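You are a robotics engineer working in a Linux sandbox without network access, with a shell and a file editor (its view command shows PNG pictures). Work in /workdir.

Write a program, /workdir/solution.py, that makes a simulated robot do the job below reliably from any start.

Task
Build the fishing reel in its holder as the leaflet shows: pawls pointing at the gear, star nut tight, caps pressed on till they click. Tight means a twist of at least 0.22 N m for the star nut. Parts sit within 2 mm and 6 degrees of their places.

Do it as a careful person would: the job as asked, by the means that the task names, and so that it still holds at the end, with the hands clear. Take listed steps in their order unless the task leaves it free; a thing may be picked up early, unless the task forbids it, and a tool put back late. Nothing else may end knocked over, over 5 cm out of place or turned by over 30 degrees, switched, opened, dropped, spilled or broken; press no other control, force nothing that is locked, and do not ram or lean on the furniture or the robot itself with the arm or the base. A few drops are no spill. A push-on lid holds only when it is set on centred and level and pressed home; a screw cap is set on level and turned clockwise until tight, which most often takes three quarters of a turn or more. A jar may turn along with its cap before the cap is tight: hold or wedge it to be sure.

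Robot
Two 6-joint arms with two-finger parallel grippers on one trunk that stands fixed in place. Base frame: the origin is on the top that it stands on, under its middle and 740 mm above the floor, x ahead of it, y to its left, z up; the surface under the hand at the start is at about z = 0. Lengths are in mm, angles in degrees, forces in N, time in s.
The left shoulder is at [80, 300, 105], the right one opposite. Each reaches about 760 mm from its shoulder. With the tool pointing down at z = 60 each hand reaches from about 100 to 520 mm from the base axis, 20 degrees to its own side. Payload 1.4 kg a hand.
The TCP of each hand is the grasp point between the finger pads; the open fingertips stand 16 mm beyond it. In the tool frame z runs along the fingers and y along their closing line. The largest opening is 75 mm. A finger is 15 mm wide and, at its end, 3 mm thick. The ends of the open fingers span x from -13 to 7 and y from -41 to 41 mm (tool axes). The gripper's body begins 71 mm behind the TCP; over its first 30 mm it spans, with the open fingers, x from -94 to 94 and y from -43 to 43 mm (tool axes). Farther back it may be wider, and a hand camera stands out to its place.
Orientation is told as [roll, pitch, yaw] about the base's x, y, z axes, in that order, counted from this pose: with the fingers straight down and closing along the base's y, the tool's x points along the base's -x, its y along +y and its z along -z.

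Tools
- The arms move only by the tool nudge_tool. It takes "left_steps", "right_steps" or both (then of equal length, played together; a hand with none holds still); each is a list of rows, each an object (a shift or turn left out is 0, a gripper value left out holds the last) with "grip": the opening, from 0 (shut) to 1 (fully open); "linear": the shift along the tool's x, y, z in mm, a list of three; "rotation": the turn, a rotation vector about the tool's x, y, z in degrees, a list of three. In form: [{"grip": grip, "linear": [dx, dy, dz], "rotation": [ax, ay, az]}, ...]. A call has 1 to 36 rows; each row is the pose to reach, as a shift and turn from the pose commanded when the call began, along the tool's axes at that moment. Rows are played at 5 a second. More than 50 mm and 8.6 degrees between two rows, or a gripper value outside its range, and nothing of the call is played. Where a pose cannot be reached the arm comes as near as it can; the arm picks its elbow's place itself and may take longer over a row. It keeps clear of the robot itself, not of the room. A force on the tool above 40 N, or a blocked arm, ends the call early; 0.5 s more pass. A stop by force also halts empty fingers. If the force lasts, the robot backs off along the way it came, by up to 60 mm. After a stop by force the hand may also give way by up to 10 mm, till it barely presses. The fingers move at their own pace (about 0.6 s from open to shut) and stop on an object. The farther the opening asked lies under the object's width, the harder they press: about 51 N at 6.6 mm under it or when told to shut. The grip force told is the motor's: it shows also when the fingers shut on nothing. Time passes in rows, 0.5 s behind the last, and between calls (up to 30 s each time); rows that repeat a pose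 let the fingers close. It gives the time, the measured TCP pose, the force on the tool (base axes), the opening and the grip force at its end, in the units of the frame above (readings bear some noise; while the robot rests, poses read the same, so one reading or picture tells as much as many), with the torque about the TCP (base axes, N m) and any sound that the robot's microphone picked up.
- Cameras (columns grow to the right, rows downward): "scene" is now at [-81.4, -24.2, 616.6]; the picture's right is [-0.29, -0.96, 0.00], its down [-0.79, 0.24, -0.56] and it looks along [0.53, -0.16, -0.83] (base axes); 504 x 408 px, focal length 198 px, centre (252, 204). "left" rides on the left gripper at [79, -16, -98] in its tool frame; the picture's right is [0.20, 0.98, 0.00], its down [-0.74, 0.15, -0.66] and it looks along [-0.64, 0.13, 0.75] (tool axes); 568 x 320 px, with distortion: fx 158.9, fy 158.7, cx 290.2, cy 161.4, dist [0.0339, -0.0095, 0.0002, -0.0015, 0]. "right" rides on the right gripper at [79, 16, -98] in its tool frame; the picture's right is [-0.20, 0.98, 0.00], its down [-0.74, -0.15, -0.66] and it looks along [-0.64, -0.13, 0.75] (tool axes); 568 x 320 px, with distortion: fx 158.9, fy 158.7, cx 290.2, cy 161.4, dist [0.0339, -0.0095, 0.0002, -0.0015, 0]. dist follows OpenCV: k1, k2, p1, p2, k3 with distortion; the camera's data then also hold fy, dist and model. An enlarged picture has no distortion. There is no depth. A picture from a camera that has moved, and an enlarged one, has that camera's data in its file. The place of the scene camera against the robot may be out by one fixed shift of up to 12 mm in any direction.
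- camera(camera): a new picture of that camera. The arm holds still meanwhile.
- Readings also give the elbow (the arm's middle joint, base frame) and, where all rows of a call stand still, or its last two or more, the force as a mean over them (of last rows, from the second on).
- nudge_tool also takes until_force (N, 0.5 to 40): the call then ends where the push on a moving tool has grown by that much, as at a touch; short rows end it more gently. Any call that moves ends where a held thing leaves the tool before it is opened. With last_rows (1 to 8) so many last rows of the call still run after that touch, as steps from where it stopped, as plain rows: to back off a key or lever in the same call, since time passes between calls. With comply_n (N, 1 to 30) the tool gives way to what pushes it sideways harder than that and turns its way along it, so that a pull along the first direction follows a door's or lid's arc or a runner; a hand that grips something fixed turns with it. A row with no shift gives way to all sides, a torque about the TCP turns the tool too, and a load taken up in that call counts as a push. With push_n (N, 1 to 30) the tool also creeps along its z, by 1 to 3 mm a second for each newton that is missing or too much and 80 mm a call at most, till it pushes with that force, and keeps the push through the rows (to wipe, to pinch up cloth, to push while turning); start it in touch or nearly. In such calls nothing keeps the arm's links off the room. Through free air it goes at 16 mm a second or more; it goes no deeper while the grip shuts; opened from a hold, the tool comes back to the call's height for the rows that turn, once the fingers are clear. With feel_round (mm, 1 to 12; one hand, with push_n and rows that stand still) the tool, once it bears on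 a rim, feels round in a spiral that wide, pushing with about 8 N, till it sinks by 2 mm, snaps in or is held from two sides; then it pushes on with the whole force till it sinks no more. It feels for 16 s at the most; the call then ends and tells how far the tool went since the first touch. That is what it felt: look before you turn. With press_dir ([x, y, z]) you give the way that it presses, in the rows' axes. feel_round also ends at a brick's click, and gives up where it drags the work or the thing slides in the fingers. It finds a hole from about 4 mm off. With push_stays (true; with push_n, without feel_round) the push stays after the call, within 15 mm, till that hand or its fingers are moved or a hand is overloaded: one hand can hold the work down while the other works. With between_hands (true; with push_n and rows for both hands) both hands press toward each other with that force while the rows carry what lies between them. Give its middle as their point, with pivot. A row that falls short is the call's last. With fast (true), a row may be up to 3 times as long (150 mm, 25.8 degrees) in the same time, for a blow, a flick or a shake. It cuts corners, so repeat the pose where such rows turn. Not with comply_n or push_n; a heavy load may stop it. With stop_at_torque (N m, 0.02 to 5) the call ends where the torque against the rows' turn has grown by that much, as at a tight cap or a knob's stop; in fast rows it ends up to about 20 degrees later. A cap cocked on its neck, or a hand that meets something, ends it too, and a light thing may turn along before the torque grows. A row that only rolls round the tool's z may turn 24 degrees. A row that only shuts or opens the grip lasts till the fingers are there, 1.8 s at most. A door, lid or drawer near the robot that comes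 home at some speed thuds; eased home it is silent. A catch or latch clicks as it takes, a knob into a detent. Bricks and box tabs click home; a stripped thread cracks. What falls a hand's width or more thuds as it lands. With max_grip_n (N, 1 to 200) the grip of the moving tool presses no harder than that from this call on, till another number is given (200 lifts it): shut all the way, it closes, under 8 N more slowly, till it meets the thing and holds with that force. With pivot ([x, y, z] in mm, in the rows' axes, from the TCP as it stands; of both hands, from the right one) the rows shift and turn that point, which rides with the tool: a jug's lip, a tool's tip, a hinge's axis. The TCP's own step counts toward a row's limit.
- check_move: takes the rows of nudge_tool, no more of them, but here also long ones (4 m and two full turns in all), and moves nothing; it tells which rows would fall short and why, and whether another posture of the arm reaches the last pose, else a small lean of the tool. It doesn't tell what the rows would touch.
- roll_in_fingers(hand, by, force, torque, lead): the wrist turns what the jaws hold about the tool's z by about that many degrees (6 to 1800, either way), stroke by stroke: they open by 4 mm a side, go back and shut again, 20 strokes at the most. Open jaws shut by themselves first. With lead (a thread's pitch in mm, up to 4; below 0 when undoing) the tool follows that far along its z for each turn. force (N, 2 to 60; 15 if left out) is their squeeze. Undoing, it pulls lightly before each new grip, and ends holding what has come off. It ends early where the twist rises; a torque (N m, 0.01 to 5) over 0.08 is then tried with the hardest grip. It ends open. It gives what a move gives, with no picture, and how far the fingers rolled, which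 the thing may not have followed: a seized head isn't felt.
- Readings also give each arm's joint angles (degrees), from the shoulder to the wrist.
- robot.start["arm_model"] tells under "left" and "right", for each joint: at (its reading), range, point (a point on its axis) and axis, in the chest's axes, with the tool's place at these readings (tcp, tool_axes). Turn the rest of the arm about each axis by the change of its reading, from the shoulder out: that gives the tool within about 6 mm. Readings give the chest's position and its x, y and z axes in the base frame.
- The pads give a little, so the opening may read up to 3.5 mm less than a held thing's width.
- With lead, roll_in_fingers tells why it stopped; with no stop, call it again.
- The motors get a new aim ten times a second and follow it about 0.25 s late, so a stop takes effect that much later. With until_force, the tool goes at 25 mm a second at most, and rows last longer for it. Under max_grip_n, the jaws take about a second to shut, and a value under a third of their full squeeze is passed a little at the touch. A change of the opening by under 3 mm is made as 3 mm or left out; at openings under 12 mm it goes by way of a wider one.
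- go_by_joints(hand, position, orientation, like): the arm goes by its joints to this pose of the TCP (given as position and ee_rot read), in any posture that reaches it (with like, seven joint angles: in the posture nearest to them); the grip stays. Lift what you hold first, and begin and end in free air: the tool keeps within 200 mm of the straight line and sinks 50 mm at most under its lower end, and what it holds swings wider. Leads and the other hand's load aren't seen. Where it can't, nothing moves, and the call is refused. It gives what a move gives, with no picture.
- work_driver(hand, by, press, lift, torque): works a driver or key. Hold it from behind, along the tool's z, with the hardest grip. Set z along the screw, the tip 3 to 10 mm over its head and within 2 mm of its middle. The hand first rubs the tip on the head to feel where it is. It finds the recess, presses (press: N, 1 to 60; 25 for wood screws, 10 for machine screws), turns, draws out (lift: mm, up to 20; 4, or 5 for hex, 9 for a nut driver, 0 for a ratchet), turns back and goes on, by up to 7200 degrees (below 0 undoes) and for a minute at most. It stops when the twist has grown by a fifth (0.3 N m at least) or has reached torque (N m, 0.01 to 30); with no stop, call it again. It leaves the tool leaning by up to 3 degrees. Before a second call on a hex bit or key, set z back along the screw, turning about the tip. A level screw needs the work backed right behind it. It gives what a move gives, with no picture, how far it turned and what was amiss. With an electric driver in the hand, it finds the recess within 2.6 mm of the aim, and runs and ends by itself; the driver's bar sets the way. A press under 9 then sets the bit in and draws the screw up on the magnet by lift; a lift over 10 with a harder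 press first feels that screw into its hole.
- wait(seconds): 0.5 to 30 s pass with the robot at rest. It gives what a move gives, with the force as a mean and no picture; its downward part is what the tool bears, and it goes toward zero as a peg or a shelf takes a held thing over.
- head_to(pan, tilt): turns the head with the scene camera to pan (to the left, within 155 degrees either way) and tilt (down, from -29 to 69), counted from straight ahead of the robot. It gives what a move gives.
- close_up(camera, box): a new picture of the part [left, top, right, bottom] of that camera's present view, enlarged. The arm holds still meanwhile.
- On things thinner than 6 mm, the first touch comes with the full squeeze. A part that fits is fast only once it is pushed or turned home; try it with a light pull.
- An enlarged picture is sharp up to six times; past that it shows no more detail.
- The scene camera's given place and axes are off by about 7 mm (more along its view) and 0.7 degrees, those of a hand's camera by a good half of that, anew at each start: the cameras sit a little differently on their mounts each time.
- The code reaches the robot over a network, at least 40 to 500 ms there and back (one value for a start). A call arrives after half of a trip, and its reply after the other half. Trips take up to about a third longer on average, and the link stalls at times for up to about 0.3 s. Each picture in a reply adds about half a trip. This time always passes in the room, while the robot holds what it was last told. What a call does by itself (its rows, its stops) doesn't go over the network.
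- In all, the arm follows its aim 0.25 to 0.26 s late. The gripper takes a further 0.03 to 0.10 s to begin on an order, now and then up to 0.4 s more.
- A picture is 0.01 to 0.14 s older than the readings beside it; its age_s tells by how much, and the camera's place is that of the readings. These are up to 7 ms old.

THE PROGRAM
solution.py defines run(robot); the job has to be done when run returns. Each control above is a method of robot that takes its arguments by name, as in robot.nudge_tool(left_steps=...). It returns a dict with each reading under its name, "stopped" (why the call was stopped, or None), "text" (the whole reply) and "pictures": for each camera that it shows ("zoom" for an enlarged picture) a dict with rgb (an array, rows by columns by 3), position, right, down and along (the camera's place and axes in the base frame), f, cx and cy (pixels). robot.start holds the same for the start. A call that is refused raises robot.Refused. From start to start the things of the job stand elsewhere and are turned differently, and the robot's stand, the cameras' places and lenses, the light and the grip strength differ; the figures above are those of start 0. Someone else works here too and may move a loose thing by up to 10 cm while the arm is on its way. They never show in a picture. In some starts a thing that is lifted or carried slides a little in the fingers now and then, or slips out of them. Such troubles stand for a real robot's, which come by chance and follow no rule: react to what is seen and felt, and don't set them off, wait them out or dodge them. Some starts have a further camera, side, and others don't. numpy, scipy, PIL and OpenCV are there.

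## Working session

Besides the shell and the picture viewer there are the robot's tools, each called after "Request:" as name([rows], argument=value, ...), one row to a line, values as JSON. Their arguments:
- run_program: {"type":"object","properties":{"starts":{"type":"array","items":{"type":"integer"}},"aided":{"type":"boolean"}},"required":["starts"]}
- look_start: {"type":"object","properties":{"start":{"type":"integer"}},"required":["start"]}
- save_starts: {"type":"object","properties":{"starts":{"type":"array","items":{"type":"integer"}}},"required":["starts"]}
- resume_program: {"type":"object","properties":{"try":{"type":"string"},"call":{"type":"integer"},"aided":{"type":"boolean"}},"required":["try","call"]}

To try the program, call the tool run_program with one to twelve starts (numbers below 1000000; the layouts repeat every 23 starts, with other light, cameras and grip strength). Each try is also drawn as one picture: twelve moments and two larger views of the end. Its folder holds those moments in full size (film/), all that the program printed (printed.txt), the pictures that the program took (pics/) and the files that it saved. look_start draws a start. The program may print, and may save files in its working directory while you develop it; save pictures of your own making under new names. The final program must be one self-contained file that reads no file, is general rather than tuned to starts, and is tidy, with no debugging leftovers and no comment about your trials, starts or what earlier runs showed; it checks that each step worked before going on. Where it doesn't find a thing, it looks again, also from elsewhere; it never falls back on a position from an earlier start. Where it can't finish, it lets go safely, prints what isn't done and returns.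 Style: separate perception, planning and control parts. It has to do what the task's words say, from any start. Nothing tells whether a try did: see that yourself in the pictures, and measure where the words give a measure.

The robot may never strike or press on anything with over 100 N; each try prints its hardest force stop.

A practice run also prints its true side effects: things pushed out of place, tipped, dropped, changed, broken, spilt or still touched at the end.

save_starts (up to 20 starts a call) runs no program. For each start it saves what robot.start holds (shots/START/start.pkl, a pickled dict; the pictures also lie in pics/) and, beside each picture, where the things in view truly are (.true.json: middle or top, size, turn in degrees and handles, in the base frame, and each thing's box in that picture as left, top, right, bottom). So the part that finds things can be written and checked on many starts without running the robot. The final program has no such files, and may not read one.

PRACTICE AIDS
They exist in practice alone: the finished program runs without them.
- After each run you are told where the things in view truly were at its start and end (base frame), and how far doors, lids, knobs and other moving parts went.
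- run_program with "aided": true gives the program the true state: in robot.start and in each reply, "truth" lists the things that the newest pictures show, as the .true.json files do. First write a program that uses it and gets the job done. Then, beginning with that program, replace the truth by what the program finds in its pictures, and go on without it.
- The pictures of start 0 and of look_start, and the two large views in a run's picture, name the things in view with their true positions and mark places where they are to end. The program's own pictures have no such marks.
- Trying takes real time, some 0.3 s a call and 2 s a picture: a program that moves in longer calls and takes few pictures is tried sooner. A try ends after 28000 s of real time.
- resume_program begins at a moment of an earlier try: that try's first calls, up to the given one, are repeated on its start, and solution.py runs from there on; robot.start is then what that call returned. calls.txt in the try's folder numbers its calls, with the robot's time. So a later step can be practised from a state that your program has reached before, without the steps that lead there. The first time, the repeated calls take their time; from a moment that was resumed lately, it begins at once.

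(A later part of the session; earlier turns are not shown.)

```bash
cd /workdir && head -c 29000 src/70_job.py
```

```text
# ======================================================================================================
# Control: the steps of the job
# ======================================================================================================

WORST_PLAN = 9.0
TABLE_DROP = 8.0
LIGHT_PUSH, FIRM_PUSH = 3.0, 27.0
SLIDING = (0.7, 0.3, 4.0), (0.7, 6.0, 4.0)
SEEKING = (0, 0), (0, 0), (1.3, 0), (-1.3, 0), (0, 1.3), (0, -1.3), (2.6, 0), (-2.6, 0)
FREE_TWIST, TIGHT_TWIST = 0.14, 0.42


class Stuck(Exception):
    """The job can't go on."""


class Bench:
    """The robot at the table: looking, travelling, taking things up and setting them down."""

    def __init__(self, robot):
        self.robot = robot
        self.scene = Scene()
        self.arms = left, right = [Arm(robot, side) for side in SIDES]
        left.partner, right.partner = right, left
        self.overhead = Camera(robot, "scene")
        self.has_head = "head pan, tilt" in robot.start
        self.last_places, self.vain_searches = {}, []
        self.taken_from = None

    def room(self, arm, but=()):
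        """The room that an arm has once the other is parked."""
        other = arm.partner.linkage
        return Room(self.scene, arm, other.bulk(other.station(*PARKED)), but)

    def go(self, arm, joints, opening=None):
        """Parks the other arm, and takes an arm to joint readings."""
        if not arm.partner.parked:
            self.park(arm.partner)
        self.travel(arm, joints, opening)

    def park(self, arm, station=PARKED):
        self.travel(arm, arm.linkage.station(*station), may_retreat=not arm.load)

    def travel(self, arm, joints, opening=None, may_retreat=False):
        """Takes an arm to joint readings by a free way. Where there is none, it may first go back as it came."""
        room = Room(self.scene, arm, arm.partner.linkage.bulk(arm.partner.posture.read))
        load = (arm.load.kind.shape, arm.grasp.part) if arm.load else None
        path = room.route(joints, arm.gap if opening is None else opening, load)
        if path is not None:
            arm.travel(path, opening, 30.0 if load else 42.0)
        elif may_retreat:
            arm.travel(arm.way_back)
            self.travel(arm, joints, opening)
        else:
            arm.posture.shun(joints)
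            raise Trouble("no free way for the arm")

    def start(self):
        """Looks over the table with the arms as they stand and with the arms drawn aside."""
        calibrated = [arm.eye.calibrate() for arm in self.arms]
        self.survey()
        for arm, done in zip(self.arms, calibrated):
            if done:
                arm.eye.look_round(self.scene, flat(arm.tool.p) * [0.9, 0.7, 0], 250.0)
            lifted = Pose(flat(arm.tool.p) + max(arm.tool.p[2], 180) * UP, rot_y(-20) @ arm.tool.R)
            arm.travel([arm.posture.nearest_joints(lifted)[0], arm.linkage.station(*ASIDE)])
            arm.aim_known = False
            done = done or arm.eye.calibrate()
            arm.travel([arm.linkage.station(*PARKED)])
            if not (done or arm.eye.calibrate()):
                raise Stuck("the fingertips don't show in the hand's camera")
        self.survey()

    def find_holder(self):
        for _ in range(4):
            self.search(HOLDER)
            with contextlib.suppress(Trouble):
                return self.confirm(self.handiest_arm(self.scene.one(HOLDER)), self.scene.one(HOLDER))
        raise Stuck("the holder doesn't show")

    def handiest_arm(self, thing):
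        """The nearer arm, unless only the other one can take a thing."""
        def can_take(arm):
            return thing.kind in HOLDS and first_grasp(self.room(arm), thing) is not None

        arms = sorted(self.arms, key=lambda arm: arm.linkage.reach_to(thing.pose.p))
        return next(filter(can_take, arms), arms[0])

    def survey(self):
        cells = CELLS[::3, ::3].reshape(-1, 3)
        cells = cells[within_reach(cells)]
        blockers = [(MAST, Pose())] + [blocker for arm in self.arms for blocker in arm.posture.blockers()]
        for pan in (-30, 30) if self.has_head else (0,):
            if self.has_head:
                self.robot.head_to(pan=pan, tilt=57)
                pose = camera_pose(self.robot.camera(camera="scene")["pictures"]["scene"])
                pictures = self.overhead.take(pose, cells[cells[:, 1] * np.sign(pan) > -200], 4.5)
            else:
                pictures = self.overhead.take(self.overhead.told, cells, 6.0)
            head = [] if self.has_head else [(HEAD, Pose())]
            self.scene.survey(View.stitched(pictures, camera_pose(pictures[0]), blockers + head))

    def inspect(self, arm, point, reach=70.0):
        """Goes to look at a place from near by; returns the things that were seen there."""
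        joints = viewpoint(self.room(arm), point, reach)
        if joints is None:
            raise Trouble("no place to look from")
        self.go(arm, joints, 50.0)
        return arm.eye.look_round(self.scene, flat(point), reach)

    def search(self, kind):
        """Looks for a loose thing of a kind till one is known for sure; after all looks the likeliest has to do."""
        for _ in self.looks(kind):
            if any(thing.merit >= SURE for thing in self.scene.loose(kind)):
                return
        self.vain_searches.append(kind)
        if not self.scene.loose(kind) or self.vain_searches.count(kind) > 2:
            raise Stuck(f"no {kind.name} is to be seen")
        self.scene.loose(kind)[0].merits[kind] = SURE

    def looks(self, kind):
        """Looks where a kind was last, at what might be it, and all over the table; pauses after each look."""
        visited = []

        def second_looks():
            for thing in self.scene.might_be(kind):
                if all(norm(thing.pose.p - place) > 30 for place in visited):
                    visited.append(thing.pose.p)
                    thing.doubt()
                    yield self.glance(thing.middle, 70.0)

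        if kind in self.last_places:
            self.glance(self.last_places.pop(kind))
        yield
        yield from second_looks()
        for _ in range(2):
            self.scene.searched[:] = False
            for station in (PARKED, ASIDE):
                for arm in self.arms:
                    with contextlib.suppress(Trouble):
                        self.park(arm, station)
                yield self.survey()
            yield from second_looks()
            while (point := self.scene.least_searched()) is not None:
                self.scene.searched |= np.linalg.norm(CELLS - point, axis=2) < 130
                yield self.glance(point)
                yield from second_looks()
            if kind in self.scene.lost and kind not in LARGE_KINDS:
                yield self.look_on_top(kind)

    def look_on_top(self, kind):
        """Looks from two sides whether a part has fallen onto one of the large things."""
        bases = [thing for thing in self.scene.things if thing.kind in SHELVES and thing.state != FITTED]
        for base, side in itertools.product(bases, (-45, 45)):
            arm = min(self.arms, key=lambda arm: arm.linkage.reach_to(base.pose.p))
            point = base.pose.p + side * heading(arm.linkage.direction_to(base.pose.p) + 90) + 60 * UP
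            joints = steep_viewpoint(self.room(arm), point)
            if joints is not None:
                self.go(arm, joints, FULL_OPENING)
                arm.eye.look_on_top(self.scene, base, kind)

    def glance(self, point, reach=170.0):
        for arm in sorted(self.arms, key=lambda arm: abs(arm.linkage.reach_to(point) - 350)):
            with contextlib.suppress(Trouble):
                return self.inspect(arm, point, reach)

    def confirm(self, arm, thing):
        """Goes to look at a thing from near by, and returns it as it is found there."""
        reach = 70.0 + thing.kind.shape.radius / 2
        looker = arm if viewpoint(self.room(arm), thing.middle, reach) is not None else arm.partner
        try:
            seen = self.inspect(looker, thing.middle, reach)
        except Trouble:
            thing.merits[thing.kind.upright] *= 0.9
            raise
        if looker is not arm:
            self.park(looker)
        seen = [other for other in self.scene.loose(thing.kind) if other in seen and other.merit >= SURE]
        if not seen:
            self.forget(thing)
            raise Trouble(f"the {thing.kind.name} isn't where it was")
        thing = min(seen, key=lambda other: norm(other.pose.p - thing.pose.p))
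        if thing.kind.upright in self.scene.lost and len(lies_of(thing.kind)) > 1:
            self.tell_lie(arm, thing)
        return thing

    def tell_lie(self, arm, thing):
        """Looks from right above whether a thing stands upright, or how it lies."""
        joints = steep_viewpoint(self.room(arm), thing.middle)
        if joints is not None:
            self.go(arm, joints, 60.0)
            if view := arm.eye.view(thing.middle + (thing.kind.shape.radius + 8) * round_directions(8), 5.0):
                kind, fit = best_lie(view.moved(arm.tool), thing, self.scene.neighbours(thing))
                if fit.score > 0.25:
                    thing.kind, thing.pose = kind, Pose(flat(fit.pose.p) + thing.pose.p[2] * UP, rot_z(fit.pose.yaw))

    def sight(self, arm, thing, zoom=4.0, **options):
        """Finds a known thing again from where the hand is."""
        view = arm.eye.view(thing.middle + min(thing.kind.shape.radius + 6, 60) * round_directions(8), zoom)
        others = self.scene.neighbours(thing) + ([arm.load.placed] if arm.load else [])
        return view and arm.eye.insist(view, thing, others, **options)

    def hidden(self, arm, thing):
        """The share of a thing that its neighbours hide from a hand's camera."""
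        others = [other.placed for other in self.scene.near(thing.pose.p, 100, [thing])]
        return hidden_share(*thing.placed, arm.tool(arm.eye.mount.p), others)

    def pick(self, arm, thing, grasp):
        """Takes a thing up and finds how it sits in the fingers."""
        hold, shape = grasp.hold, thing.kind.shape
        zoom = 4.5 if shape.radius < 30 else 2.5
        above, target = hold.clearance(thing.kind), thing.pose @ grasp.part.inverse()
        near = min(above, 40.0) - 6

        def failure(reason):
            arm.posture.shun(arm.posture.nearest_joints(target)[0])
            return Trouble(f"the {thing.kind.name} {reason}")

        self.go(arm, arm.posture.nearest_joints(target.raised(above))[0], grasp.opening)
        for height, lower, play in ((above, near, 3.0), (near, 4.0, 1.0)):
            if not self.sight(arm, thing, zoom, play=play) and (height == above or self.hidden(arm, thing) < 0.5):
                raise failure("isn't where it was")
            target = thing.pose @ grasp.part.inverse()
            if not arm.settle(target.raised(height), within=grasp.spare / 2, tries=2):
                raise failure("can't be reached this way")
            arm.slide(target.raised(lower))
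        touched = hold.floor is not None and arm.touch_down(target.raised(hold.floor - hold.height))
        if touched:
            arm.posture.felt(lowest_point(hand_shape(round(arm.gap)), arm.tool), thing.pose.p[2] + hold.floor)
        if not touched or hold.height > hold.floor:
            arm.settle(target, within=1.0, tries=2)
        else:
            arm.relax()
        arm.close(hold.force)
        if not -4.5 < arm.gap - hold.width < 0.8:
            arm.open(grasp.opening)
            arm.slide(arm.tool.raised(above))
            raise failure("isn't between the fingers")
        part = arm.tool.inverse() @ thing.pose
        part = part.turned(turn_onto(part.axis, part.axis * [1, 0, 1]), part((0, 0, hold.height + 4)))
        grasp.part = part.shifted([0, -part((0, 0, hold.height + 4))[1], 0])
        arm.load, arm.grasp, thing.state, self.taken_from = thing, grasp, HELD, thing.pose.p
        arm.slide(arm.tool.raised(12))
        self.check_load(arm, (1.5, 0.4, 0.4 if touched else 0.9), (0.7, 0.7, 5))

    def check_load(self, arm, shift=(0.3, 0.15, 0.15), turn=(0.3, 0.3, 1.0), view=None):
        """Looks how the load sits in the fingers now."""
        kind, grasp = arm.load.kind, arm.grasp
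        view = view or self.grip_view(arm)
        others = [(other.kind.shape, arm.tool.inverse() @ other.pose) for other in self.scene.near(arm.tool.p, 50)]
        fit, slid = (arm.eye.held(view, kind, grasp.part, *doubt, others) for doubt in ((shift, turn), SLIDING))
        if slid.score > max(fit.score + 0.12, 0.3):
            grasp.part = slid.pose
        elif fit.score > 0.2:
            grasp.part = fit.pose
        arm.load.pose = arm.tool @ grasp.part

    def grip_view(self, arm):
        shape = arm.load.kind.shape
        return arm.eye.view(arm.tool([(0, 0, FINGERTIP)]), 4.0 if shape.radius < 30 else 2.0)

    def forget(self, thing):
        """Gives up the idea of where a thing is; it will be looked for around there first."""
        self.scene.things = [other for other in self.scene.things if other is not thing]
        self.scene.lost.add(thing.kind.upright)
        self.last_places[thing.kind.upright] = flat(thing.pose.p)

    def put_aside(self, arm):
        """Sets the load down on some free place, or where it was taken from if that is better for it."""
        spots = free_spots(self.scene, arm.load, arm.linkage, arm.load.pose.p)
        spots.insert(0 if arm.load.kind is WASHER else len(spots), self.taken_from)
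        for spot in spots:
            if settings_of(self.room(arm), arm.load.kind, arm.grasp, Pose(spot), 10, TABLE_DROP, turns=ALL_WAYS):
                return self.set_down(arm, Pose(spot), ALL_WAYS)
        if norm(flat(arm.load.pose.p - self.taken_from)) > 20:
            raise Stuck(f"there is no free place for the {arm.load.kind.name}")
        return self.put_under(arm)

    def put_under(self, arm):
        """Sets the load down on what is right under it."""
        arm.lower(arm.tool.raised(-arm.load.pose.p[2] - 3))
        arm.relax()
        thing = arm.load
        self.let_go(arm, LOOSE, thing.pose.p[2] + thing.kind.shape.height)
        self.forget(thing)

    def carry_to(self, arm, thing, spots, suits=lambda pose: True):
        """Sets a thing down on the first of some spots where that can be done, turned so that it suits."""
        room = self.room(arm)
        if first_grasp(room, thing) is None:
            return False
        for spot in spots:
            turns = with_twins(thing.kind, [turn for turn in thing.kind.yaws(45) if suits(Pose(spot, rot_z(turn)))])
            plan = turns and plan_move(room, thing, Pose(spot), 10, 0, LONG_LEANS, turns)
            if plan:
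                self.pick(arm, thing, plan[1])
                self.set_down(arm, Pose(spot), turns)
                return True
        return False

    def draw(self, arm, thing, least, most):
        """Draws a thing over the table, stroke by stroke, till its reach is within bounds; tells if there was a stroke."""
        def beyond():
            return max(least - arm.linkage.reach_to(thing.pose.p), arm.linkage.reach_to(thing.pose.p) - most)

        failed = []
        for count in range(8):
            left, room = beyond(), self.room(arm, [thing])
            stroke = thing.kind in DRAWN and left > 0 and plan_stroke(room, thing, min(left + 20, 45.0), failed)
            if not stroke:
                return count > 0
            self.go(arm, arm.posture.nearest_joints(stroke.poses(thing)[0].raised(22))[0], 0.0)
            for height in (14, 7):
                if not self.sight(arm, thing, 3.5):
                    raise Trouble(f"the {thing.kind.name} isn't where it was")
                arm.settle(stroke.poses(thing)[0].raised(height), within=1.5, tries=2)
            for tool in stroke.poses(thing)[::2]:
                arm.slide(tool, 5.0, free=False, push=LIGHT_PUSH)
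            arm.slide(arm.tool.raised(20), free=False)
            thing.pose, thing.unsure = thing.pose.shifted(0.6 * stroke.shift), 12.0
            if not self.sight(arm, thing, 3.0, yaw_play=15.0):
                break
            if beyond() > left - 6:
                failed.append(stroke.style)
        return True

    def in_the_way(self, arm, thing):
        """The loose thing that most keeps a hand from taking or drawing a thing, or None."""
        loose = [other for other in self.scene.near(thing.pose.p, 260, [thing]) if other.state == LOOSE and other.kind is not WASHER]
        grasp = first_grasp(self.room(arm, loose), thing)
        stroke = None if grasp else plan_stroke(self.room(arm, loose + [thing]), thing)
        tools = [thing.pose @ grasp.part.inverse()] if grasp else stroke.poses(thing) if stroke else []
        shapes = hand_shape(round(grasp.opening) if grasp else 0), camera_shape(arm.linkage.sign)

        def distance(other):
            points = other.pose(other.kind.shape.cloud)
            return min([FAR] + [shape.distances(tool.inverse()(points)).min() for tool in tools for shape in shapes])

        return min((other for other in loose if distance(other) < 25), key=distance, default=None)

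    def make_handy(self, arm, thing, goal, suits=lambda pose: True, away_from=None, depth=0):
        """Takes one step toward having a thing where it suits: draws it in, carries it, or clears its neighbour away.

        Tells whether there was such a step.
        """
        def spots(reach):
            return free_spots(self.scene, thing, arm.linkage, goal, reach, away_from)[:6]

        reach = arm.linkage.reach_to(thing.pose.p)
        bounds = min(reach + 25, CRAMPED_REACH), max(reach - 25, SHORTEST_STROKE_REACH)
        if (self.draw(arm, thing, 0.0, EASY_REACH) or self.carry_to(arm, thing, spots(320), suits)
                or reach > 590 and self.carry_to(arm, thing, spots(480))
                or first_grasp(self.room(arm), thing) is None and self.draw(arm, thing, *bounds)):
            return True
        blocker = self.in_the_way(arm, thing)
        if blocker is None or depth > 2:
            return False
        helper = self.handiest_arm(blocker)
        return self.make_handy(helper, self.confirm(helper, blocker), goal, away_from=thing.pose.p, depth=depth + 1)

    def stand_up(self, arm, thing, goal):
        """Takes one step toward having a tipped part upright: raises it by about a quarter turn, or lays it handy for that.

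        Tells whether there was such a step.
        """
        room = self.room(arm)
        grasp = righting_grasp(room, thing)
        if grasp is None:
            return self.make_handy(arm, thing, goal, lambda pose: righting_grasp(room, Thing(thing.kind, pose)))
        self.pick(arm, thing, grasp)
        room, spots = self.room(arm), free_spots(self.scene, thing, arm.linkage, goal)[:4]
        for (kind, raised), spot in itertools.product(raised_grasps(thing.kind, grasp), spots):
            if settings_of(room, kind, raised, Pose(spot), 10, 0, turns=ALL_WAYS):
                thing.kind, arm.grasp = kind, raised
                self.set_down(arm, Pose(spot), ALL_WAYS)
                self.forget(thing)
                return True
        raise Trouble(f"the {thing.kind.name} can't be stood up")

    def set_down(self, arm, place, turns=None):
        """Sets the load down on the table."""
        setting = settings_of(self.room(arm), arm.load.kind, arm.grasp, place, 10, TABLE_DROP, turns=turns, slack=1.0)
        if setting is None:
            raise Trouble(f"the {arm.load.kind.name} can't be set down")
        place = place @ Pose(R=rot_z(setting.turn))
        self.go(arm, arm.posture.nearest_joints(place.raised(18) @ arm.grasp.part.inverse())[0])
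        self.check_load(arm)
        tool = place @ arm.grasp.part.inverse()
        arm.slide(tool.raised(6))
        arm.touch_down(tool.raised(3), 12.0 - setting.short)
        arm.relax()
        thing = arm.load
        self.let_go(arm, LOOSE, place.p[2] + thing.kind.shape.height)
        thing.pose, thing.unsure = thing.pose.raised(place.p[2] - thing.pose.p[2]), 3.0

    def let_go(self, arm, state, clear_of):
        """Opens the fingers and draws the hand straight up till its fingertips are above some height."""
        thing, opening = arm.load, arm.grasp.hold.width + 7
        thing.pose, thing.state = thing.pose.levelled(), state
        arm.load = None
        arm.open(opening)
        arm.slide(arm.tool.raised(max(clear_of + 6 - arm.tool((0, 0, FINGERTIP))[2], 5)), 12.0)
        arm.grasp = None


class Builder(Bench):
    """Fits the parts one after the other."""

    def __init__(self, robot):
        super().__init__(robot)
        self.fitted, self.fitter = {}, None
        self.twist, self.tight_grips = 0.0, 0

    def seat_pose(self, seat):
        return self.scene.one(seat.base).pose @ seat.pose

    def built(self, but):
        """The things that sit on other seats than one, each centred on its pin."""
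        for seat, thing in self.fitted.items():
            if seat is not but and seat.base is not HOLDER:
                thing.pose = Pose(self.seat_pose(seat).p, thing.pose.R)
        return [thing for seat, thing in self.fitted.items() if seat is not but]

    def best_plan(self, thing, seat, leans):
        """The arm that can best bring a thing to a seat, with cost and grasp; or None."""
        plans = [(plan_move(self.room(arm), thing, self.seat_pose(seat), seat.rise, seat.drop, leans), arm)
                 for arm in self.arms if thing.kind is seat.kind]
        plans = [(arm, *plan) for plan, arm in plans if plan and plan[0] < WORST_PLAN]
        return min(plans, key=lambda plan: plan[1], default=None)

    def fetch(self, seat):
        """Gets a part for a seat into a hand that can fit it; a hand that leans far has to do only where no other can."""
        goal = self.seat_pose(seat).p
        for leans in (LEANS,) if seat.kind is WASHER else (UPRIGHT_LEANS, LEANS):
            for _ in range(8):
                self.search(seat.kind)
                known = self.scene.loose(seat.kind)[:seat.kind.count]
                plans = {thing: self.best_plan(thing, seat, leans) for thing in known if thing.merit > 0.8 * known[0].merit}
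                thing = min(plans, key=lambda thing: plans[thing][1] if plans[thing] else WORST_PLAN)
                arm = plans[thing][0] if plans[thing] else self.handiest_arm(thing)
                thing = self.confirm(arm, thing)
                plan = self.best_plan(thing, seat, leans)
                if plan and plan[0] is arm:
                    self.pick(arm, thing, plan[2])
                    return arm
                if thing.kind is not seat.kind:
                    hope = self.stand_up(arm, thing, goal)
                else:
                    hope = plan or self.make_handy(arm, thing, goal, lambda pose: self.best_plan(Thing(seat.kind, pose), seat, leans))
                if not hope:
                    break
        self.forget(thing)
        raise Trouble(f"the {seat.kind.name} can't be brought to its place")

    def sight_seat(self, arm, seat):
        """Looks at the load, the holder and the thing that carries the seat."""
        holder, base = self.scene.one(HOLDER), self.scene.one(seat.base)
        near = arm.eye.view(arm.tool([(0, 0, FINGERTIP)]), 4.0 if seat.kind.shape.radius < 30 else 2.0)
        views = (arm.eye.view([holder.middle - ahead * unit(flat(arm.tool.R[:, 0]))], 1.8) for ahead in (0, 60, 120))
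        wide = next(filter(None, views), None)
        if wide is None:
            raise Trouble("the holder is out of sight")
        if arm.load:
            self.check_load(arm, view=near)
            for view in (near, wide):
                view.blockers.append((arm.load.kind.shape, arm.grasp.part))
        built = self.built(seat)
        seated = [self.fitted[seat]] if seat in self.fitted and not arm.load else []
        found = arm.eye.insist(wide, holder, [thing.placed for thing in seated + built], 0.25, play=holder.unsure / 2, yaw_play=0.5)
        holder.unsure = 0.4
        if base is not holder:
            for thing in [thing for thing in built if thing is base or thing.kind is SPOOL and thing.turned]:
                others = [other.placed for other in seated + built if other is not thing]
                found = arm.eye.follow(wide, thing, others, 0.2, 0.7, 2.0) or found
            whole = Shape(Placed(thing.kind.shape, base.pose.inverse() @ thing.pose)
                          for thing in self.built(seat) if thing.pose.p[2] >= base.pose.p[2])
            found = arm.eye.follow(near, base, [thing.placed for thing in seated], 0.2, 0.7, 1.0, shape=whole) or found
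        if not found:
            raise Trouble(f"the {base.kind.name} doesn't show")

    def insert(self, arm, seat):
        """Brings the load over its seat, lines it up by sight and lowers it."""
        kind = arm.load.kind
        setting = settings_of(self.room(arm), kind, arm.grasp, self.seat_pose(seat), seat.rise, seat.drop, slack=1.0)
        if setting is None:
            raise Trouble(f"the {kind.name} has to be taken anew")

        def tool(height):
            return (self.seat_pose(seat) @ Pose(R=rot_z(setting.turn))).raised(height) @ arm.grasp.part.inverse()

        def line_up(pose, **options):
            if not arm.settle(pose, arm.grasp.part.p, **options):
                raise Trouble(f"the {kind.name} can't be lined up")

        def sinks(depth, trial):
            arm.slide(tool(max(seat.rise - depth, setting.short - 1)).shifted(trial), 3.0, free=False)
            return seat.rise - self.height_over(arm, seat) > 0.7 * depth - 1.4

        over = HOLDER_TOP + SPINDLE_TOP - self.seat_pose(seat).p[2] if seat.base is not HOLDER else seat.rise
        self.go(arm, arm.posture.nearest_joints(tool(over + 15))[0])
        if over > seat.rise:
            self.sight_seat(arm, seat)
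            line_up(tool(over + 8), within=2.5, tries=1)
            arm.slide(tool(seat.rise + 12), 15.0)
        arm.clicks = 0
        for attempt, (ahead, aside) in enumerate(SEEKING):
            for height in (7, 2.5) if attempt == 0 else (2.5,):
                self.sight_seat(arm, seat)
                arm.slide(tool(seat.rise + height))
            self.sight_seat(arm, seat)
            trial = flat(arm.tool.R @ [ahead, aside, 0])
            line_up(tool(seat.rise + 2).shifted(trial))
            if all(sinks(depth, trial) for depth in (7, 12) if depth == 7 or depth <= seat.rise - setting.short + 1):
                break
            arm.slide(tool(seat.rise + 4), free=False)
        else:
            raise Trouble(f"the {kind.name} won't go on")
        self.fitted[seat] = arm.load
        if kind is NUT:
            return arm.press(arm.tool.raised(-10), 5.0)
        lowered = arm.lower(tool(setting.short))
        if seat.firm:
            arm.press(tool(setting.short), FIRM_PUSH, 0.0 if setting.short else 8.0)
        elif not setting.short or not lowered and self.height_over(arm, seat) > seat.drop + 3:
            arm.press(tool(setting.short), LIGHT_PUSH if self.height_over(arm, seat) < 3 else FIRM_PUSH / 2)
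        arm.relax()
        thing = arm.load
        self.let_go(arm, FITTED, self.seat_pose(seat).p[2] + max(seat.rise, kind.shape.height + setting.short))
        thing.pose, thing.unsure = self.seat_pose(seat) @ Pose(R=rot_z(setting.turn)), 1.0

    def see_home(self, arm, seat):
        """Looks whether a part sits on its seat, and presses it down while it doesn't."""
        thing = self.fitted[seat]
        for tries_left in (2, 1, 0):
            off = self.measure(arm, seat)
            home = off.p[2] < 4.5 and arm.clicks if seat.kind in CLICKING else off.p[2] < (1.3 if seat.firm else 2.5)
            straight = seat.kind is not PAWL or abs(off.yaw) < 3
            if home and straight or not tries_left:
                break
            if home:
                self.straighten(arm, seat, off.yaw)
            else:
                self.press_home(arm, seat, thing)
        if not home and (off.p[2] > 3.5 or seat.kind in CLICKING):
            raise Stuck(f"the {seat.kind.name} doesn't go home")
        thing.pose = Pose(self.seat_pose(seat).p, thing.pose.R)

    def straighten(self, arm, seat, turned):
        """Grips a pawl on its pin and turns it back."""
        pawl = self.fitted[seat]
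        pawl.pose = Pose(self.seat_pose(seat).p + 1.5 * UP, pawl.pose.R)
        plan = plan_move(self.room(arm, [pawl]), pawl, self.seat_pose(seat).raised(1.5), 0, 0)
        if plan:
            grasp = plan[1]
            tool = pawl.pose @ grasp.part.inverse()
            self.go(arm, arm.posture.nearest_joints(tool.raised(14))[0], grasp.opening)
            self.sight_seat(arm, seat)
            tool = Pose(self.seat_pose(seat).p + 1.5 * UP, pawl.pose.R) @ grasp.part.inverse()
            for height in (8, 0):
                arm.settle(tool.raised(height), within=0.6)
            arm.close(200.0)
            arm.slid
```

```bash
cd /workdir && tail -c +29001 src/70_job.py
```

```text
e(arm.tool.turned(rot_z(-turned), self.seat_pose(seat).p), free=False)
            arm.open(grasp.opening)
            arm.slide(arm.tool.raised(14))

    def press_home(self, arm, seat, thing):
        """Presses on a part from above with the fingertips."""
        place = Pose(self.seat_pose(seat).p, thing.pose.R)
        clear = max(seat.rise - seat.kind.shape.height, seat.drop, thing.pose.p[2] - place.p[2]) + 8
        tool = plan_press(self.room(arm, [thing]), seat.kind, place, clear)
        if tool is None:
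            raise Stuck(f"the {seat.kind.name} can't be pressed home")
        self.go(arm, arm.posture.nearest_joints(tool.raised(clear))[0], PRESSING_GAPS[seat.kind])
        self.sight_seat(arm, seat)
        arm.settle(tool.raised(clear - 4), within=0.8)
        arm.lower(tool)
        arm.press(tool, FIRM_PUSH if seat.firm else FIRM_PUSH / 2, 8.0)
        arm.relax()
        arm.slide(tool.raised(clear), 12.0)

    def measure(self, arm, seat):
        """Looks how a part sits, from elsewhere if need be; returns its pose in its seat's frame."""
        thing = self.fitted[seat]
        place = Pose(self.seat_pose(seat).p, thing.pose.R)
        others = [other.placed for other in self.scene.things if other.state == FITTED and other is not thing]

        def hidden(eye):
            return hidden_share(thing.kind.shape, place, eye, others)

        for distance in (None, 70.0, 120.0):
            joints = distance and viewpoint(self.room(arm), thing.middle, distance, hidden)
            if joints is not None:
                self.go(arm, joints, 50.0)
            if distance or hidden(arm.tool(arm.eye.mount.p)) < 0.5:
                self.sight_seat(arm, seat)
                fit = arm.eye.seated(thing.kind, Pose(self.seat_pose(seat).p, place.R), seat.rise + 2, others)
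                if fit.score > 0.3:
                    thing.pose = Pose(flat(self.seat_pose(seat).p) + fit.pose.p[2] * UP, rot_z(fit.pose.yaw))
                    return self.seat_pose(seat).inverse() @ fit.pose
        self.forget(self.fitted.pop(seat))
        raise Trouble(f"the {seat.kind.name} isn't on its seat")

    def height_over(self, arm, seat):
        return arm.load.pose.p[2] - self.seat_pose(seat).p[2]

    def screw_on(self, arm, seat):
        """Turns the nut stroke by stroke, till it is tight in two grips."""
        nut = self.fitted[seat]
        for _ in range(40):
            if not arm.load:
                arm = self.fitter = max(self.arms, key=lambda one: spanner_grasp(self.room(one), nut)[0] + 40 * (one is arm))
                self.grip_nut(arm, seat, nut)
            self.tight_grips = self.tight_grips + 1 if self.stroke(arm, seat) else 0
            arm.relax()
            nut.pose, nut.state = Pose(flat(self.seat_pose(seat).p) + nut.pose.p[2] * UP, rot_z(nut.pose.yaw)), FITTED
            arm.load = None
            arm.open(62)
            if self.tight_grips == 2:
                self.scene.one(SPOOL).turned = True
                arm.slide(arm.tool.raised(35), 12.0)
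                if self.measure(arm, seat).p[2] > 2.5:
                    raise Stuck("the star nut jams on the thread")
                return
        raise Stuck("the star nut doesn't get tight")

    def stroke(self, arm, seat):
        """Turns the nut as far as the wrist allows, by short steps once it resists; tells whether it got tight."""
        axis = self.seat_pose(seat).p
        tool = Pose(flat(axis) + (arm.load.pose.p[2] - 1) * UP, rot_z(arm.load.pose.yaw)) @ arm.grasp.part.inverse()
        left, twists = free_swing(self.room(arm), tool, axis, arm.gap), [0.0, 0.0]
        arm.slide(tool, free=False, push=5.0)
        while left > 0 and min(twists[-2:]) < TIGHT_TWIST and twists[-1] < 1.5 * TIGHT_TWIST:
            snug = self.twist > FREE_TWIST
            step = min(left, 3 if snug else 24 if self.height_over(arm, seat) < 2.5 else 75)
            tool = tool.raised(arm.tool.p[2] - 0.3 - tool.p[2])
            if not arm.swing(tool, axis, -step, 5.0, **{} if snug else {"stop_at_torque": 0.3}):
                self.twist = TIGHT_TWIST
                return False
            tool, left = tool.turned(rot_z(-step), axis), left - step
            twists.append(arm.twist)
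            self.twist = max(arm.twist, 0.9 * self.twist)
        return twists[-1] >= TIGHT_TWIST

    def grip_nut(self, arm, seat, nut):
        """Swings the open hand back over the nut, and grips it across its points."""
        for _ in range(3):
            axis, yaw = nut.pose.p, nut.pose.yaw
            grasp = spanner_grasp(self.room(arm), nut)[1]
            above = (nut.pose @ grasp.part.inverse()).raised(6)
            if norm(flat(arm.tool.p - axis)) > 15:
                self.go(arm, arm.posture.nearest_joints(above.raised(30))[0], 62)
            angle = arm.posture.read[5] - arm.posture.nearest_joints(above)[0][5]
            arm.slide(above.turned(rot_z(-angle), axis), opening=62)
            arm.swing(above.turned(rot_z(-angle), axis), axis, angle)
            self.measure(arm, seat)
            nut.pose = Pose(nut.pose.p, rot_z(yaw + wrap(nut.pose.yaw - yaw, NUT.period)))
            if abs(wrap(nut.pose.yaw - yaw)) < 8 and norm(flat(arm.tool.p - axis)) < 15:
                break
        else:
            raise Trouble("the star nut can't be gripped")
        arm.slide(nut.pose @ grasp.part.inverse(), opening=52)
        arm.settle(nut.pose @ grasp.part.inverse(), within=0.8, tries=2)
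        arm.close(200.0)
        part = arm.tool.inverse() @ nut.pose
        grasp.part = part.shifted([0, -part.p[1], 0])
        arm.load, arm.grasp, nut.state = nut, grasp, HELD

    def fit(self, seat):
        """Fits one part, and begins again where a step goes wrong."""
        slipped = False
        for arm in self.arms:
            arm.posture.shunned.clear()
        for _ in range(20):
            try:
                for arm in [arm for arm in self.arms if arm.load]:
                    self.recover(arm, seat, slipped)
                if seat not in self.fitted:
                    self.fitter = self.fetch(seat)
                    self.insert(self.fitter, seat)
                return (self.screw_on if seat.kind is NUT else self.see_home)(self.fitter, seat)
            except Trouble as trouble:
                print("Once more:", trouble)
                slipped = isinstance(trouble, Slip)
        raise Stuck(f"the {seat.kind.name} isn't fitted")

    def recover(self, arm, seat, slipped):
        """Frees a hand after a trouble. A part that slipped out right over its seat may be on it."""
        thing, place = arm.load, self.seat_pose(seat)
        over_seat = thing.kind is seat.kind and norm(flat(thing.pose.p - place.p)) < 6
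        if slipped or seat in self.fitted:
            arm.load = None
            if over_seat:
                height = np.clip(thing.pose.p[2] - place.p[2], 0, seat.rise)
                self.fitted[seat], thing.state, thing.pose = thing, FITTED, Pose(place.p + height * UP, rot_z(thing.pose.yaw))
            else:
                self.forget(thing)
            arm.open(arm.grasp.hold.width + 7)
        arm.slide(arm.tool.raised(max(place.p[2] + seat.rise + 12 - thing.pose.p[2], 12) if over_seat else 12), free=False)
        if arm.load:
            self.put_aside(arm)

    def finish(self):
        """Sets down what is still in a hand, right below it if nowhere else, and draws the arms aside."""
        for arm in sorted(self.arms, key=lambda arm: arm.load is None):
            for step in (self.put_aside, self.put_aside, self.put_under):
                with contextlib.suppress(Trouble, Stuck):
                    if arm.load:
                        step(arm)
            with contextlib.suppress(Trouble):
                self.park(arm)


def run(robot):
    builder, done = Builder(robot), 0
    try:
        builder.start()
        builder.find_holder()
        for seat in STEPS:
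            builder.fit(seat)
            done = max(done, SEATS.index(seat) + 1)
        print("The reel is built.")
    except (Stuck, Trouble) as reason:
        print(f"Stopped: {reason}. Not done:", ", ".join(seat.kind.name for seat in SEATS[done:]))
    finally:
        builder.finish()
```

```bash
cd /workdir && cat src/15_kinematics.py; cat t103.py; cat tr.sh; cat dev/trace.py | head -130
```

```text
# ======================================================================================================
# Geometry: the arm's kinematics
# ======================================================================================================

SIDES = ("left", "right")
SHOULDER_OUT, UPPER_ARM, FOREARM, FOREARM_BEND, WRIST_LINK = 20.0, 264.0, 252.24, 13.76, 74.0
WRIST_TO_TCP = np.array([44.0, 0.0, 166.4])
LOWEST_JOINTS = np.array([-148.0, -88.0, 2.0, -88.0, -88.0, -118.0])
HIGHEST_JOINTS = np.array([148.0, 118.0, 175.0, 88.0, 88.0, 118.0])


def tool_axes(direction, lean=0.0, roll=0.0):
    """Fingers down with the camera looking along a compass direction, then leant that way, then rolled."""
    return rot_z(direction) @ rot_y(-lean) @ rot_z(roll) @ TOOL_DOWN


class Linkage:
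    """One arm. Its joints: turn, shoulder, elbow, wrist pitch, wrist swing, wrist roll."""

    def __init__(self, side):
        self.side = side
        self.sign = 1 if side == "left" else -1
        self.base = np.array([60.0, 300.0 * self.sign, 105.0])

    def chain(self, q):
        """The shoulder, elbow, pitch and wrist points, and the tool's pose."""
        turn = rot_z(q[0])
        shoulder = self.base + SHOULDER_OUT * turn[:, 0]
        elbow = shoulder + UPPER_ARM * turn @ rot_y(q[1])[:, 2]
        pitch = elbow + FOREARM * turn @ rot_y(q[1] + q[2] - FOREARM_BEND)[:, 2]
        link = turn @ rot_y(q[1] + q[2] + q[3])
        wrist = pitch + WRIST_LINK * link[:, 2]
        axes = link @ rot_x(-q[4]) @ rot_z(q[5])
        return shoulder, elbow, pitch, wrist, Pose(wrist + axes @ WRIST_TO_TCP, axes)

    def links(self, q):
        """The arm from the shoulder to the back of the hand, as rods."""
        shoulder, elbow, pitch, wrist, tool = self.chain(q)
        bend = elbow + 60 * rot_z(q[0]) @ rot_y(q[1] + q[2] - 90)[:, 2]
        return [Capsule(shoulder, elbow, 44), Capsule(elbow, bend, 50), Capsule(bend, pitch, 38),
                Capsule(pitch, wrist, 44), Capsule(wrist, wrist + 40 * tool.axis, 46)]

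    def bulk(self, q):
        """The whole arm, from its foot to its fingertips, as rods."""
        tool = self.tool(q)
        hand = [Capsule(tool((-50, 0, -85)), tool((70, 0, -100)), 52), Capsule(tool((0, 0, -50)), tool.p, 42)]
        return [Capsule(flat(self.base), self.base, 42)] + self.links(q) + hand

    def station(self, direction, reach, height, lean):
        """Joint angles for a pose that is told from the arm's foot, and mirrored for the right arm."""
        direction *= self.sign
        return self.solve(Pose(flat(self.base) + reach * heading(direction) + height * UP, tool_axes(direction, lean)))[0]

    def tool(self, q):
        return self.chain(q)[4]

    def solve(self, pose):
        """Joint angles for a pose, and by how much the arm is too short for it."""
        wrist = pose.p - pose.R @ WRIST_TO_TCP - self.base
        turn = bearing_of(wrist)
        axes = rot_z(-turn) @ pose.R
        swing = math.degrees(math.asin(np.clip(axes[1, 2], -1, 1)))
        slope = math.degrees(math.atan2(axes[0, 2], axes[2, 2])) % 360
        link = rot_y(slope)
        roll = bearing_of(rot_x(swing) @ link.T @ axes[:, 0])
        out = math.hypot(wrist[0], wrist[1]) - SHOULDER_OUT - WRIST_LINK * link[0, 2]
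        up = wrist[2] - WRIST_LINK * link[2, 2]
        span = math.hypot(out, up)
        bend = math.acos(np.clip((span ** 2 - UPPER_ARM ** 2 - FOREARM ** 2) / (2 * UPPER_ARM * FOREARM), -1, 1))
        shoulder = math.degrees(math.atan2(out, up)
                                - math.atan2(FOREARM * math.sin(bend), UPPER_ARM + FOREARM * math.cos(bend)))
        elbow = math.degrees(bend) + FOREARM_BEND
        return np.array([turn, shoulder, elbow, slope - shoulder - elbow, swing, roll]), span - UPPER_ARM - FOREARM

    def twist(self, q, point):
        """The shift (mm) of a point on the tool, and the tool's turn, for a degree of each joint."""
        shoulder, elbow, pitch, wrist, tool = self.chain(q)
        across = heading(q[0] + 90)
        swing = -rot_z(q[0]) @ rot_y(q[1] + q[2] + q[3])[:, 0]
        axes = np.array([UP, across, across, across, swing, tool.axis])
        points = np.array([self.base, shoulder, elbow, pitch, wrist, wrist])
        return np.vstack([np.radians(np.cross(axes, point - points).T), axes.T])

    def reach_to(self, point):
        return norm(flat(point - self.base))

    def direction_to(self, point):
        return bearing_of(point - self.base)
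from lab import *
b=load_state('038_start76',11);t=b.scene.one(SPINDLE_CAP,LOOSE)
for arm,p in ((b.arms[1],(84.4,-191.3,0)),(b.arms[1],(83.3,-184,0)),(b.arms[0],(90,-176,0))):
    t.pose=Pose(np.array(p,float),t.pose.R);room=b.room(arm);print(arm.side,p,arm.posture.errors)
    for c,g in grasps_of(room,t,LONG_LEANS)[:14]:
        tool=t.pose@g.part.inverse();q,r=arm.posture.nearest_joints(tool);q2=arm.posture.nearest_joints(tool.raised(21))[0]
        print(' ',round(c,1),'way',int(wrap(g.way+t.pose.yaw-arm.linkage.direction_to(t.pose.p))),'lean',g.lean,'apart',round(room.off_robot(q)),round(room.off_robot(q2)),'jroom',round(r),q.round())
#!/bin/bash
# tr.sh RUN [from-pattern] [lines]
f=$(ls -d /workdir/runs/$1/ | head -1)trace.txt
if [ -n "$2" ]; then sed -n "/$2/,\$p" $f; else cat $f; fi | sed -E 's/\[ +/[/g; s/ +/ /g; s/\. / /g; s/\.\]/]/g; s/\.0,/,/g; s/\.0\)/)/g' | cut -c1-${W:-200} | head -${3:-200}
# ---- dev tracing ----
import pickle,time,os,traceback
np.set_printoptions(precision=1,suppress=True,linewidth=200)
_T=open('trace.txt','w');_N=[0];_B=[None];_RT=[0]
def T(*a): _T.write(f'{_RT[0]:6.1f} '+' '.join(f'{x:.2f}' if isinstance(x,float) else str(x) for x in a)+'\n');_T.flush()
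def _pack(v): return dict(png=cv2.imencode('.jpg',v.rgb[:,:,::-1],[1,96,cv2.IMWRITE_JPEG_SAMPLING_FACTOR,cv2.IMWRITE_JPEG_SAMPLING_FACTOR_444])[1],filled=cv2.imencode('.png',v.filled.astype('u1'))[1],f=v.f,centre=v.centre,pose=(v.pose.p,v.pose.R))
def _shot(tag,view,items,**kw):
    _N[0]+=1;os.makedirs('dbg',exist_ok=True)
    e=_pack(view);e.update(tag=tag,t=_RT[0],items=[(k.name,p.p,p.R) for k,p in items],**kw);pickle.dump(e,open(f'dbg/{_N[0]:04d}.pkl','wb'));return f'#{_N[0]}'
def _things(sc): return [(t.kind.name,t.pose.p,t.pose.R,t.state,t.merit) for t in sc.things]
def _wrap(cls,name):
    def deco(f):
        old=getattr(cls,name);setattr(cls,name,lambda *a,**k:f(old,*a,**k));return f
    return deco
@_wrap(Posture,'note')
def _(old,s,r): _RT[0]=r['t'];old(s,r)
@_wrap(Arm,'note')
def _(old,s,r):
    old(s,r);x=r['text']
    for l in x.split('\n'):
        if not(l.startswith(('left_','right_','chest','head ','t:','left joints allow','right joints allow')) or not l.strip()): T('  TEXT',l[:260])
    if r['stopped']: T('  STOPPED',r['stopped'])
@_wrap(HandEye,'follow')
def _(old,s,view,thing,others=(),*a,**k):
    t0=s.posture.tool;p0=thing.pose;L=[];g=globals();lo=g['locate']
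    g['locate']=lambda *a,**k:(L.append(lo(*a,**k)),L[-1])[1]
    try: f=old(s,view,thing,others,*a,**k)
    finally: g['locate']=lo
    t1=s.posture.tool
    n=_shot('follow',view,[(thing.kind,t0.inverse()@L[0].pose)],gap=s.posture.gap,tool=(t1.p,t1.R),read=s.posture.read,side=s.posture.linkage.side,things=_things(_B[0].scene))
    T('  follow',n,thing.kind.name,'ok' if f else 'FAIL',*(['ASTRAY'] if k.get('astray') else []),L[0].score,int(L[0].count),'tool',t1.p-t0.p,rotation_vector(t1.R@t0.R.T),'thing',(thing.pose.p-p0.p)[:2],round(wrap(thing.pose.yaw-p0.yaw),1));return f
_H=[None]
@_wrap(HandEye,'held')
def _(old,s,view,kind,exp,shift,*a):
    f=old(s,view,kind,exp,shift,*a)
    if shift is not SLIDING[0]: _H[0]=f;return f
    g=_H[0];w=f.score>max(g.score+.12,.3);b=f if w else g;n=_shot('held',view,[(kind,b.pose)],gap=s.posture.gap)
    T('  held',n,kind.name,b.score,'gap',s.posture.gap,'d',b.pose.p-exp.p,rotation_vector(b.pose.R@exp.R.T),'SLID from' if w else 'wide',(g if w else f).score);return f
@_wrap(HandEye,'calibrate')
def _(old,s): r=old(s);T('calib',r,s.mount.p);return r
@_wrap(HandEye,'look_round')
def _(old,s,sc,*a,**k):
    V=[];ov=s.view;s.view=lambda *a:(V.append(ov(*a)),V[-1])[1]
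    try: r=old(s,sc,*a,**k)
    finally: del s.view
    t=s.posture.tool;n=V[0] and _shot('round',V[0],[(x.kind,t.inverse()@x.pose) for x in r],gap=s.posture.gap,tool=(t.p,t.R))
    T(' round',n,[f'{x.kind.name} {x.merit:.2f} {x.pose.p[:2]}' for x in r],'err',s.posture.errors);return r
@_wrap(Scene,'survey')
def _(old,s,v):
    t=time.process_time();old(s,v);n=_shot('survey',v,[],qs={a.side:a.posture.read for a in _B[0].arms});T('survey',n,time.process_time()-t,len(s.things))
@_wrap(Bench,'survey')
def _(old,s): old(s);T('scene',[f'{x.kind.name[:9]} {x.merit:.2f} {x.pose.p[:2].astype(int)}' for x in s.scene.things])
@_wrap(Bench,'__init__')
def _(old,s,r): _B[0]=s;old(s,r)
@_wrap(Bench,'pick')
def _(old,s,arm,t,g): T('PICK',arm.side,t.kind.name,t.pose.p,'r',int(arm.linkage.reach_to(t.pose.p)),'way',int(wrap(g.way+t.pose.yaw-arm.linkage.direction_to(t.pose.p))),'lean',g.lean,'spare',g.spare);return old(s,arm,t,g)
@_wrap(Builder,'best_plan')
def _(old,s,t,seat,*a):
    r=old(s,t,seat,*a)
    if t in s.scene.things: T(' plan',t.kind.name,r and (r[0].side,round(float(r[1]),1),r[2].lean))
    return r
@_wrap(Bench,'set_down')
def _(old,s,arm,p,*a): T('SET_DOWN',arm.side,p.p);return old(s,arm,p,*a)
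@_wrap(Arm,'slide')
def _(old,s,tool,*a,**k):
    d=tool.p-s.tool.p;r=old(s,tool,*a,**k);P=(0,0,16)
    T('   slide',d,'miss',s.tool(P)-tool(P),round(s.tool.turn_to(tool),1),'F',np.array(s.reply[s.side+'_force']),*(['load z',s.load.pose.p[2]] if s.load else ['tip z',lowest_point(hand_shape(20),s.tool)[2]]),*(['push',s.push] if s.push else []));return r
@_wrap(Arm,'travel')
def _(old,s,st,*a,**k): T(' travel',s.side,[s.posture.tool_at(q).p.astype(int).tolist() for q in st]);return old(s,st,*a,**k)
@_wrap(HandEye,'seated')
def _(old,s,kind,place,rise,others):
    V=[];ov=s.view;s.view=lambda *a:(V.append(ov(*a)),V[-1])[1];L=[];g=globals();lo=g['refine'];g['refine']=lambda *a,**k:(L.append(lo(*a,**k)),L[-1])[1]
    try: b=old(s,kind,place,rise,others)
    finally: del s.view;g['refine']=lo
    t=s.posture.tool;n=V[0] and _shot('measure',V[0],[(kind,t.inverse()@b.pose)],gap=s.posture.gap,tool=(t.p,t.R),things=_things(_B[0].scene));r=place.inverse()@b.pose
    T(' MEASURE',n,kind.name,b.score,int(b.count),r.p,round(r.yaw,1),round(r.tilt,1),'rival',max([f.score for f in L if abs(f.pose.p[2]-b.pose.p[2])>2 and f.count>.3*b.count]+[0.]));return b
@_wrap(Builder,'straighten')
def _(old,s,arm,seat,a): T('TURN',a);return old(s,arm,seat,a)
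@_wrap(Bench,'in_the_way')
def _(old,s,arm,t): r=old(s,arm,t);T('DRAG blocker of',t.kind.name,r and r.kind.name);return r
_ps=plan_stroke
def plan_stroke(room,t,*a):
    r=_ps(room,t,*a);T('DRAG',t.kind.name,'r',int(room.posture.linkage.reach_to(t.pose.p)),r and ('lean',int(angle_between(r.tool.axis,-UP)),'q',room.posture.nearest_joints(r.poses(t)[0])[0].astype(int),'style',r.style,'len',int(norm(r.shift))));return r
_bl=best_lie
def best_lie(v,t,o):
    k,f=_bl(v,t,o);n=_shot('lie',v,[(k,f.pose)],was=(t.kind.name,t.pose.p),others=_things(_B[0].scene),bl=[(p.p,p.R) for _,p in v.blockers],truth=_LT[0]);T('LIE',n,t.kind.name,'->',k.name,f.score,f.pose.p,int(f.pose.yaw),'slant',int(angle_between(v.pose.p-f.pose.p,UP)));return k,f
@_wrap(Bench,'stand_up')
def _(old,s,arm,t,*a): T('STAND_UP',t.kind.name);r=old(s,arm,t,*a);T('STOOD',r,getattr(t.kind,'angle',0));return r
for _k in FALLEN_KINDS[1:]: _k.name+=f' {_k.angle}'+'b'*(_k.turn<0)
_LT=[None]
@_wrap(Builder,'press_home')
def _(old,s,*a): T('PRESS');return old(s,*a)
@_wrap(Arm,'swing')
def _(old,s,t,ab,an,*a,**k):
    r=old(s,t,ab,an,*a,**k)
    if s.load: T('  swing',an,'z',s.load.pose.p[2],'xy',(s.load.pose.p-ab)[:2],'ft',s.twist,'gap',s.gap)
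    return r
@_wrap(Posture,'felt')
def _(old,s,p,h): T('  felt',p[2]-h);old(s,p,h)
@_wrap(Arm,'close')
def _(old,s,f): old(s,f);T('  closed',s.gap,s.reply[s.side+'_finger_force'])
@_wrap(Builder,'fit')
def _(old,s,seat):
    if seat not in s.fitted: pickle.dump(_state(s),open(f'state{SEATS.index(seat)}.pkl','wb'))
    T('==== FIT',SEATS.index(seat),seat.kind.name,'call',s.robot.n,'cpu',int(time.process_time()));return old(s,seat)
def _state(s):
    return dict(things=[(t.kind.name,t.pose.p,t.pose.R,t.state,{k.name:v for k,v in t.merits.items()},t.unsure) for t in s.scene.things],maps=(s.scene.bare,s.scene.foreign,s.scene.searched),n=s.robot.n,
      arms=[(a.aim,a.trail,a.posture.errors,a.posture.covariance,a.eye.mount.p,a.eye.mount.R) for a in s.arms])
_TR={}
def _truth(tr):
    for t in (tr['things'] if isinstance(tr,dict) else tr):
        key=t['name'];v=(tuple(t.get('centre',t.get('top',()))),t.get('yaw'),*(['tilt',t['tilt']] if t.get('tilt') else []))
        if key not in _TR: _TR[key]=[];_TR.setdefault('first',T('TRUTH0',t) or 1)
        if v not in _TR[key]:
            if _RT[0]>0: T('      TRUTH',key,*v)
            _TR[key].append(v)
class _Robot:
    def __init__(s,r): s._r=r;s.n=0;s.start=r.start;s.Refused=r.Refused
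    def __getattr__(s,k):
        f=getattr(s._r,k)
        def g(**kw):
            s.n+=1;r=f(**kw)
            if r.get('truth'): _truth(r['truth']);_LT[0]=r['truth']
            return r
        return g
_print=print
def print(*a): T('PRINT',*a);_print(f'{_RT[0]:.0f}',*a)
_run=run
_RESUME=None
def _resume(robot,k,st):
```

```bash
cd /workdir && grep -n "blocked\|near the robot" runs/038_start76/trace.txt | cut -c1-330 | head -20; grep -n "MAST\|^FEET\|^HEAD" src/*.py | head
```

```text
1765:1625.5   TEXT stopped in row 31 (right hand): the arm was blocked (arm near the robot's body); the commanded pose is now the measured one
1766:1625.5   STOPPED stopped in row 31 (right hand): the arm was blocked (arm near the robot's body); the commanded pose is now the measured one
1827:1873.5   TEXT stopped in row 4 (left hand): the arm was blocked (arm near the robot's body); the commanded pose is now the measured one
1828:1873.5   STOPPED stopped in row 4 (left hand): the arm was blocked (arm near the robot's body); the commanded pose is now the measured one
1859:1939.6   TEXT stopped in row 29 (left hand): the arm was blocked (arm near the robot's body); the commanded pose is now the measured one
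1860:1939.6   STOPPED stopped in row 29 (left hand): the arm was blocked (arm near the robot's body); the commanded pose is now the measured one
1891:2009.0   TEXT stopped in row 18 (left hand): the arm was blocked (arm near the robot's body); the commanded pose is now the measured one
1892:2009.0   STOPPED stopped in row 18 (left hand): the arm was blocked (arm near the robot's body); the commanded pose is now the measured one
src/25_parts.py:159:FEET = feet_shape()
src/25_parts.py:160:MAST = Shape([Capsule((0, 0, 105), (-160, 0, 560), 20)] + [Capsule((60, y, 30), (60, y, 105), 42) for y in (-300, 300)])
src/25_parts.py:161:HEAD = Shape([Capsule((-125, -50, 600), (-125, 50, 600), 55)])
src/55_planning.py:7:OFF_MAST, OFF_SHOULDER, OFF_OTHER_ARM = 10.0, 14.0, 26.0
src/55_planning.py:114:        self.rods = [(MAST.solids[0], OFF_MAST)] + [(other_arm[0], OFF_SHOULDER)]
src/70_job.py:93:        blockers = [(MAST, Pose())] + [blocker for arm in self.arms for blocker in arm.posture.blockers()]
```

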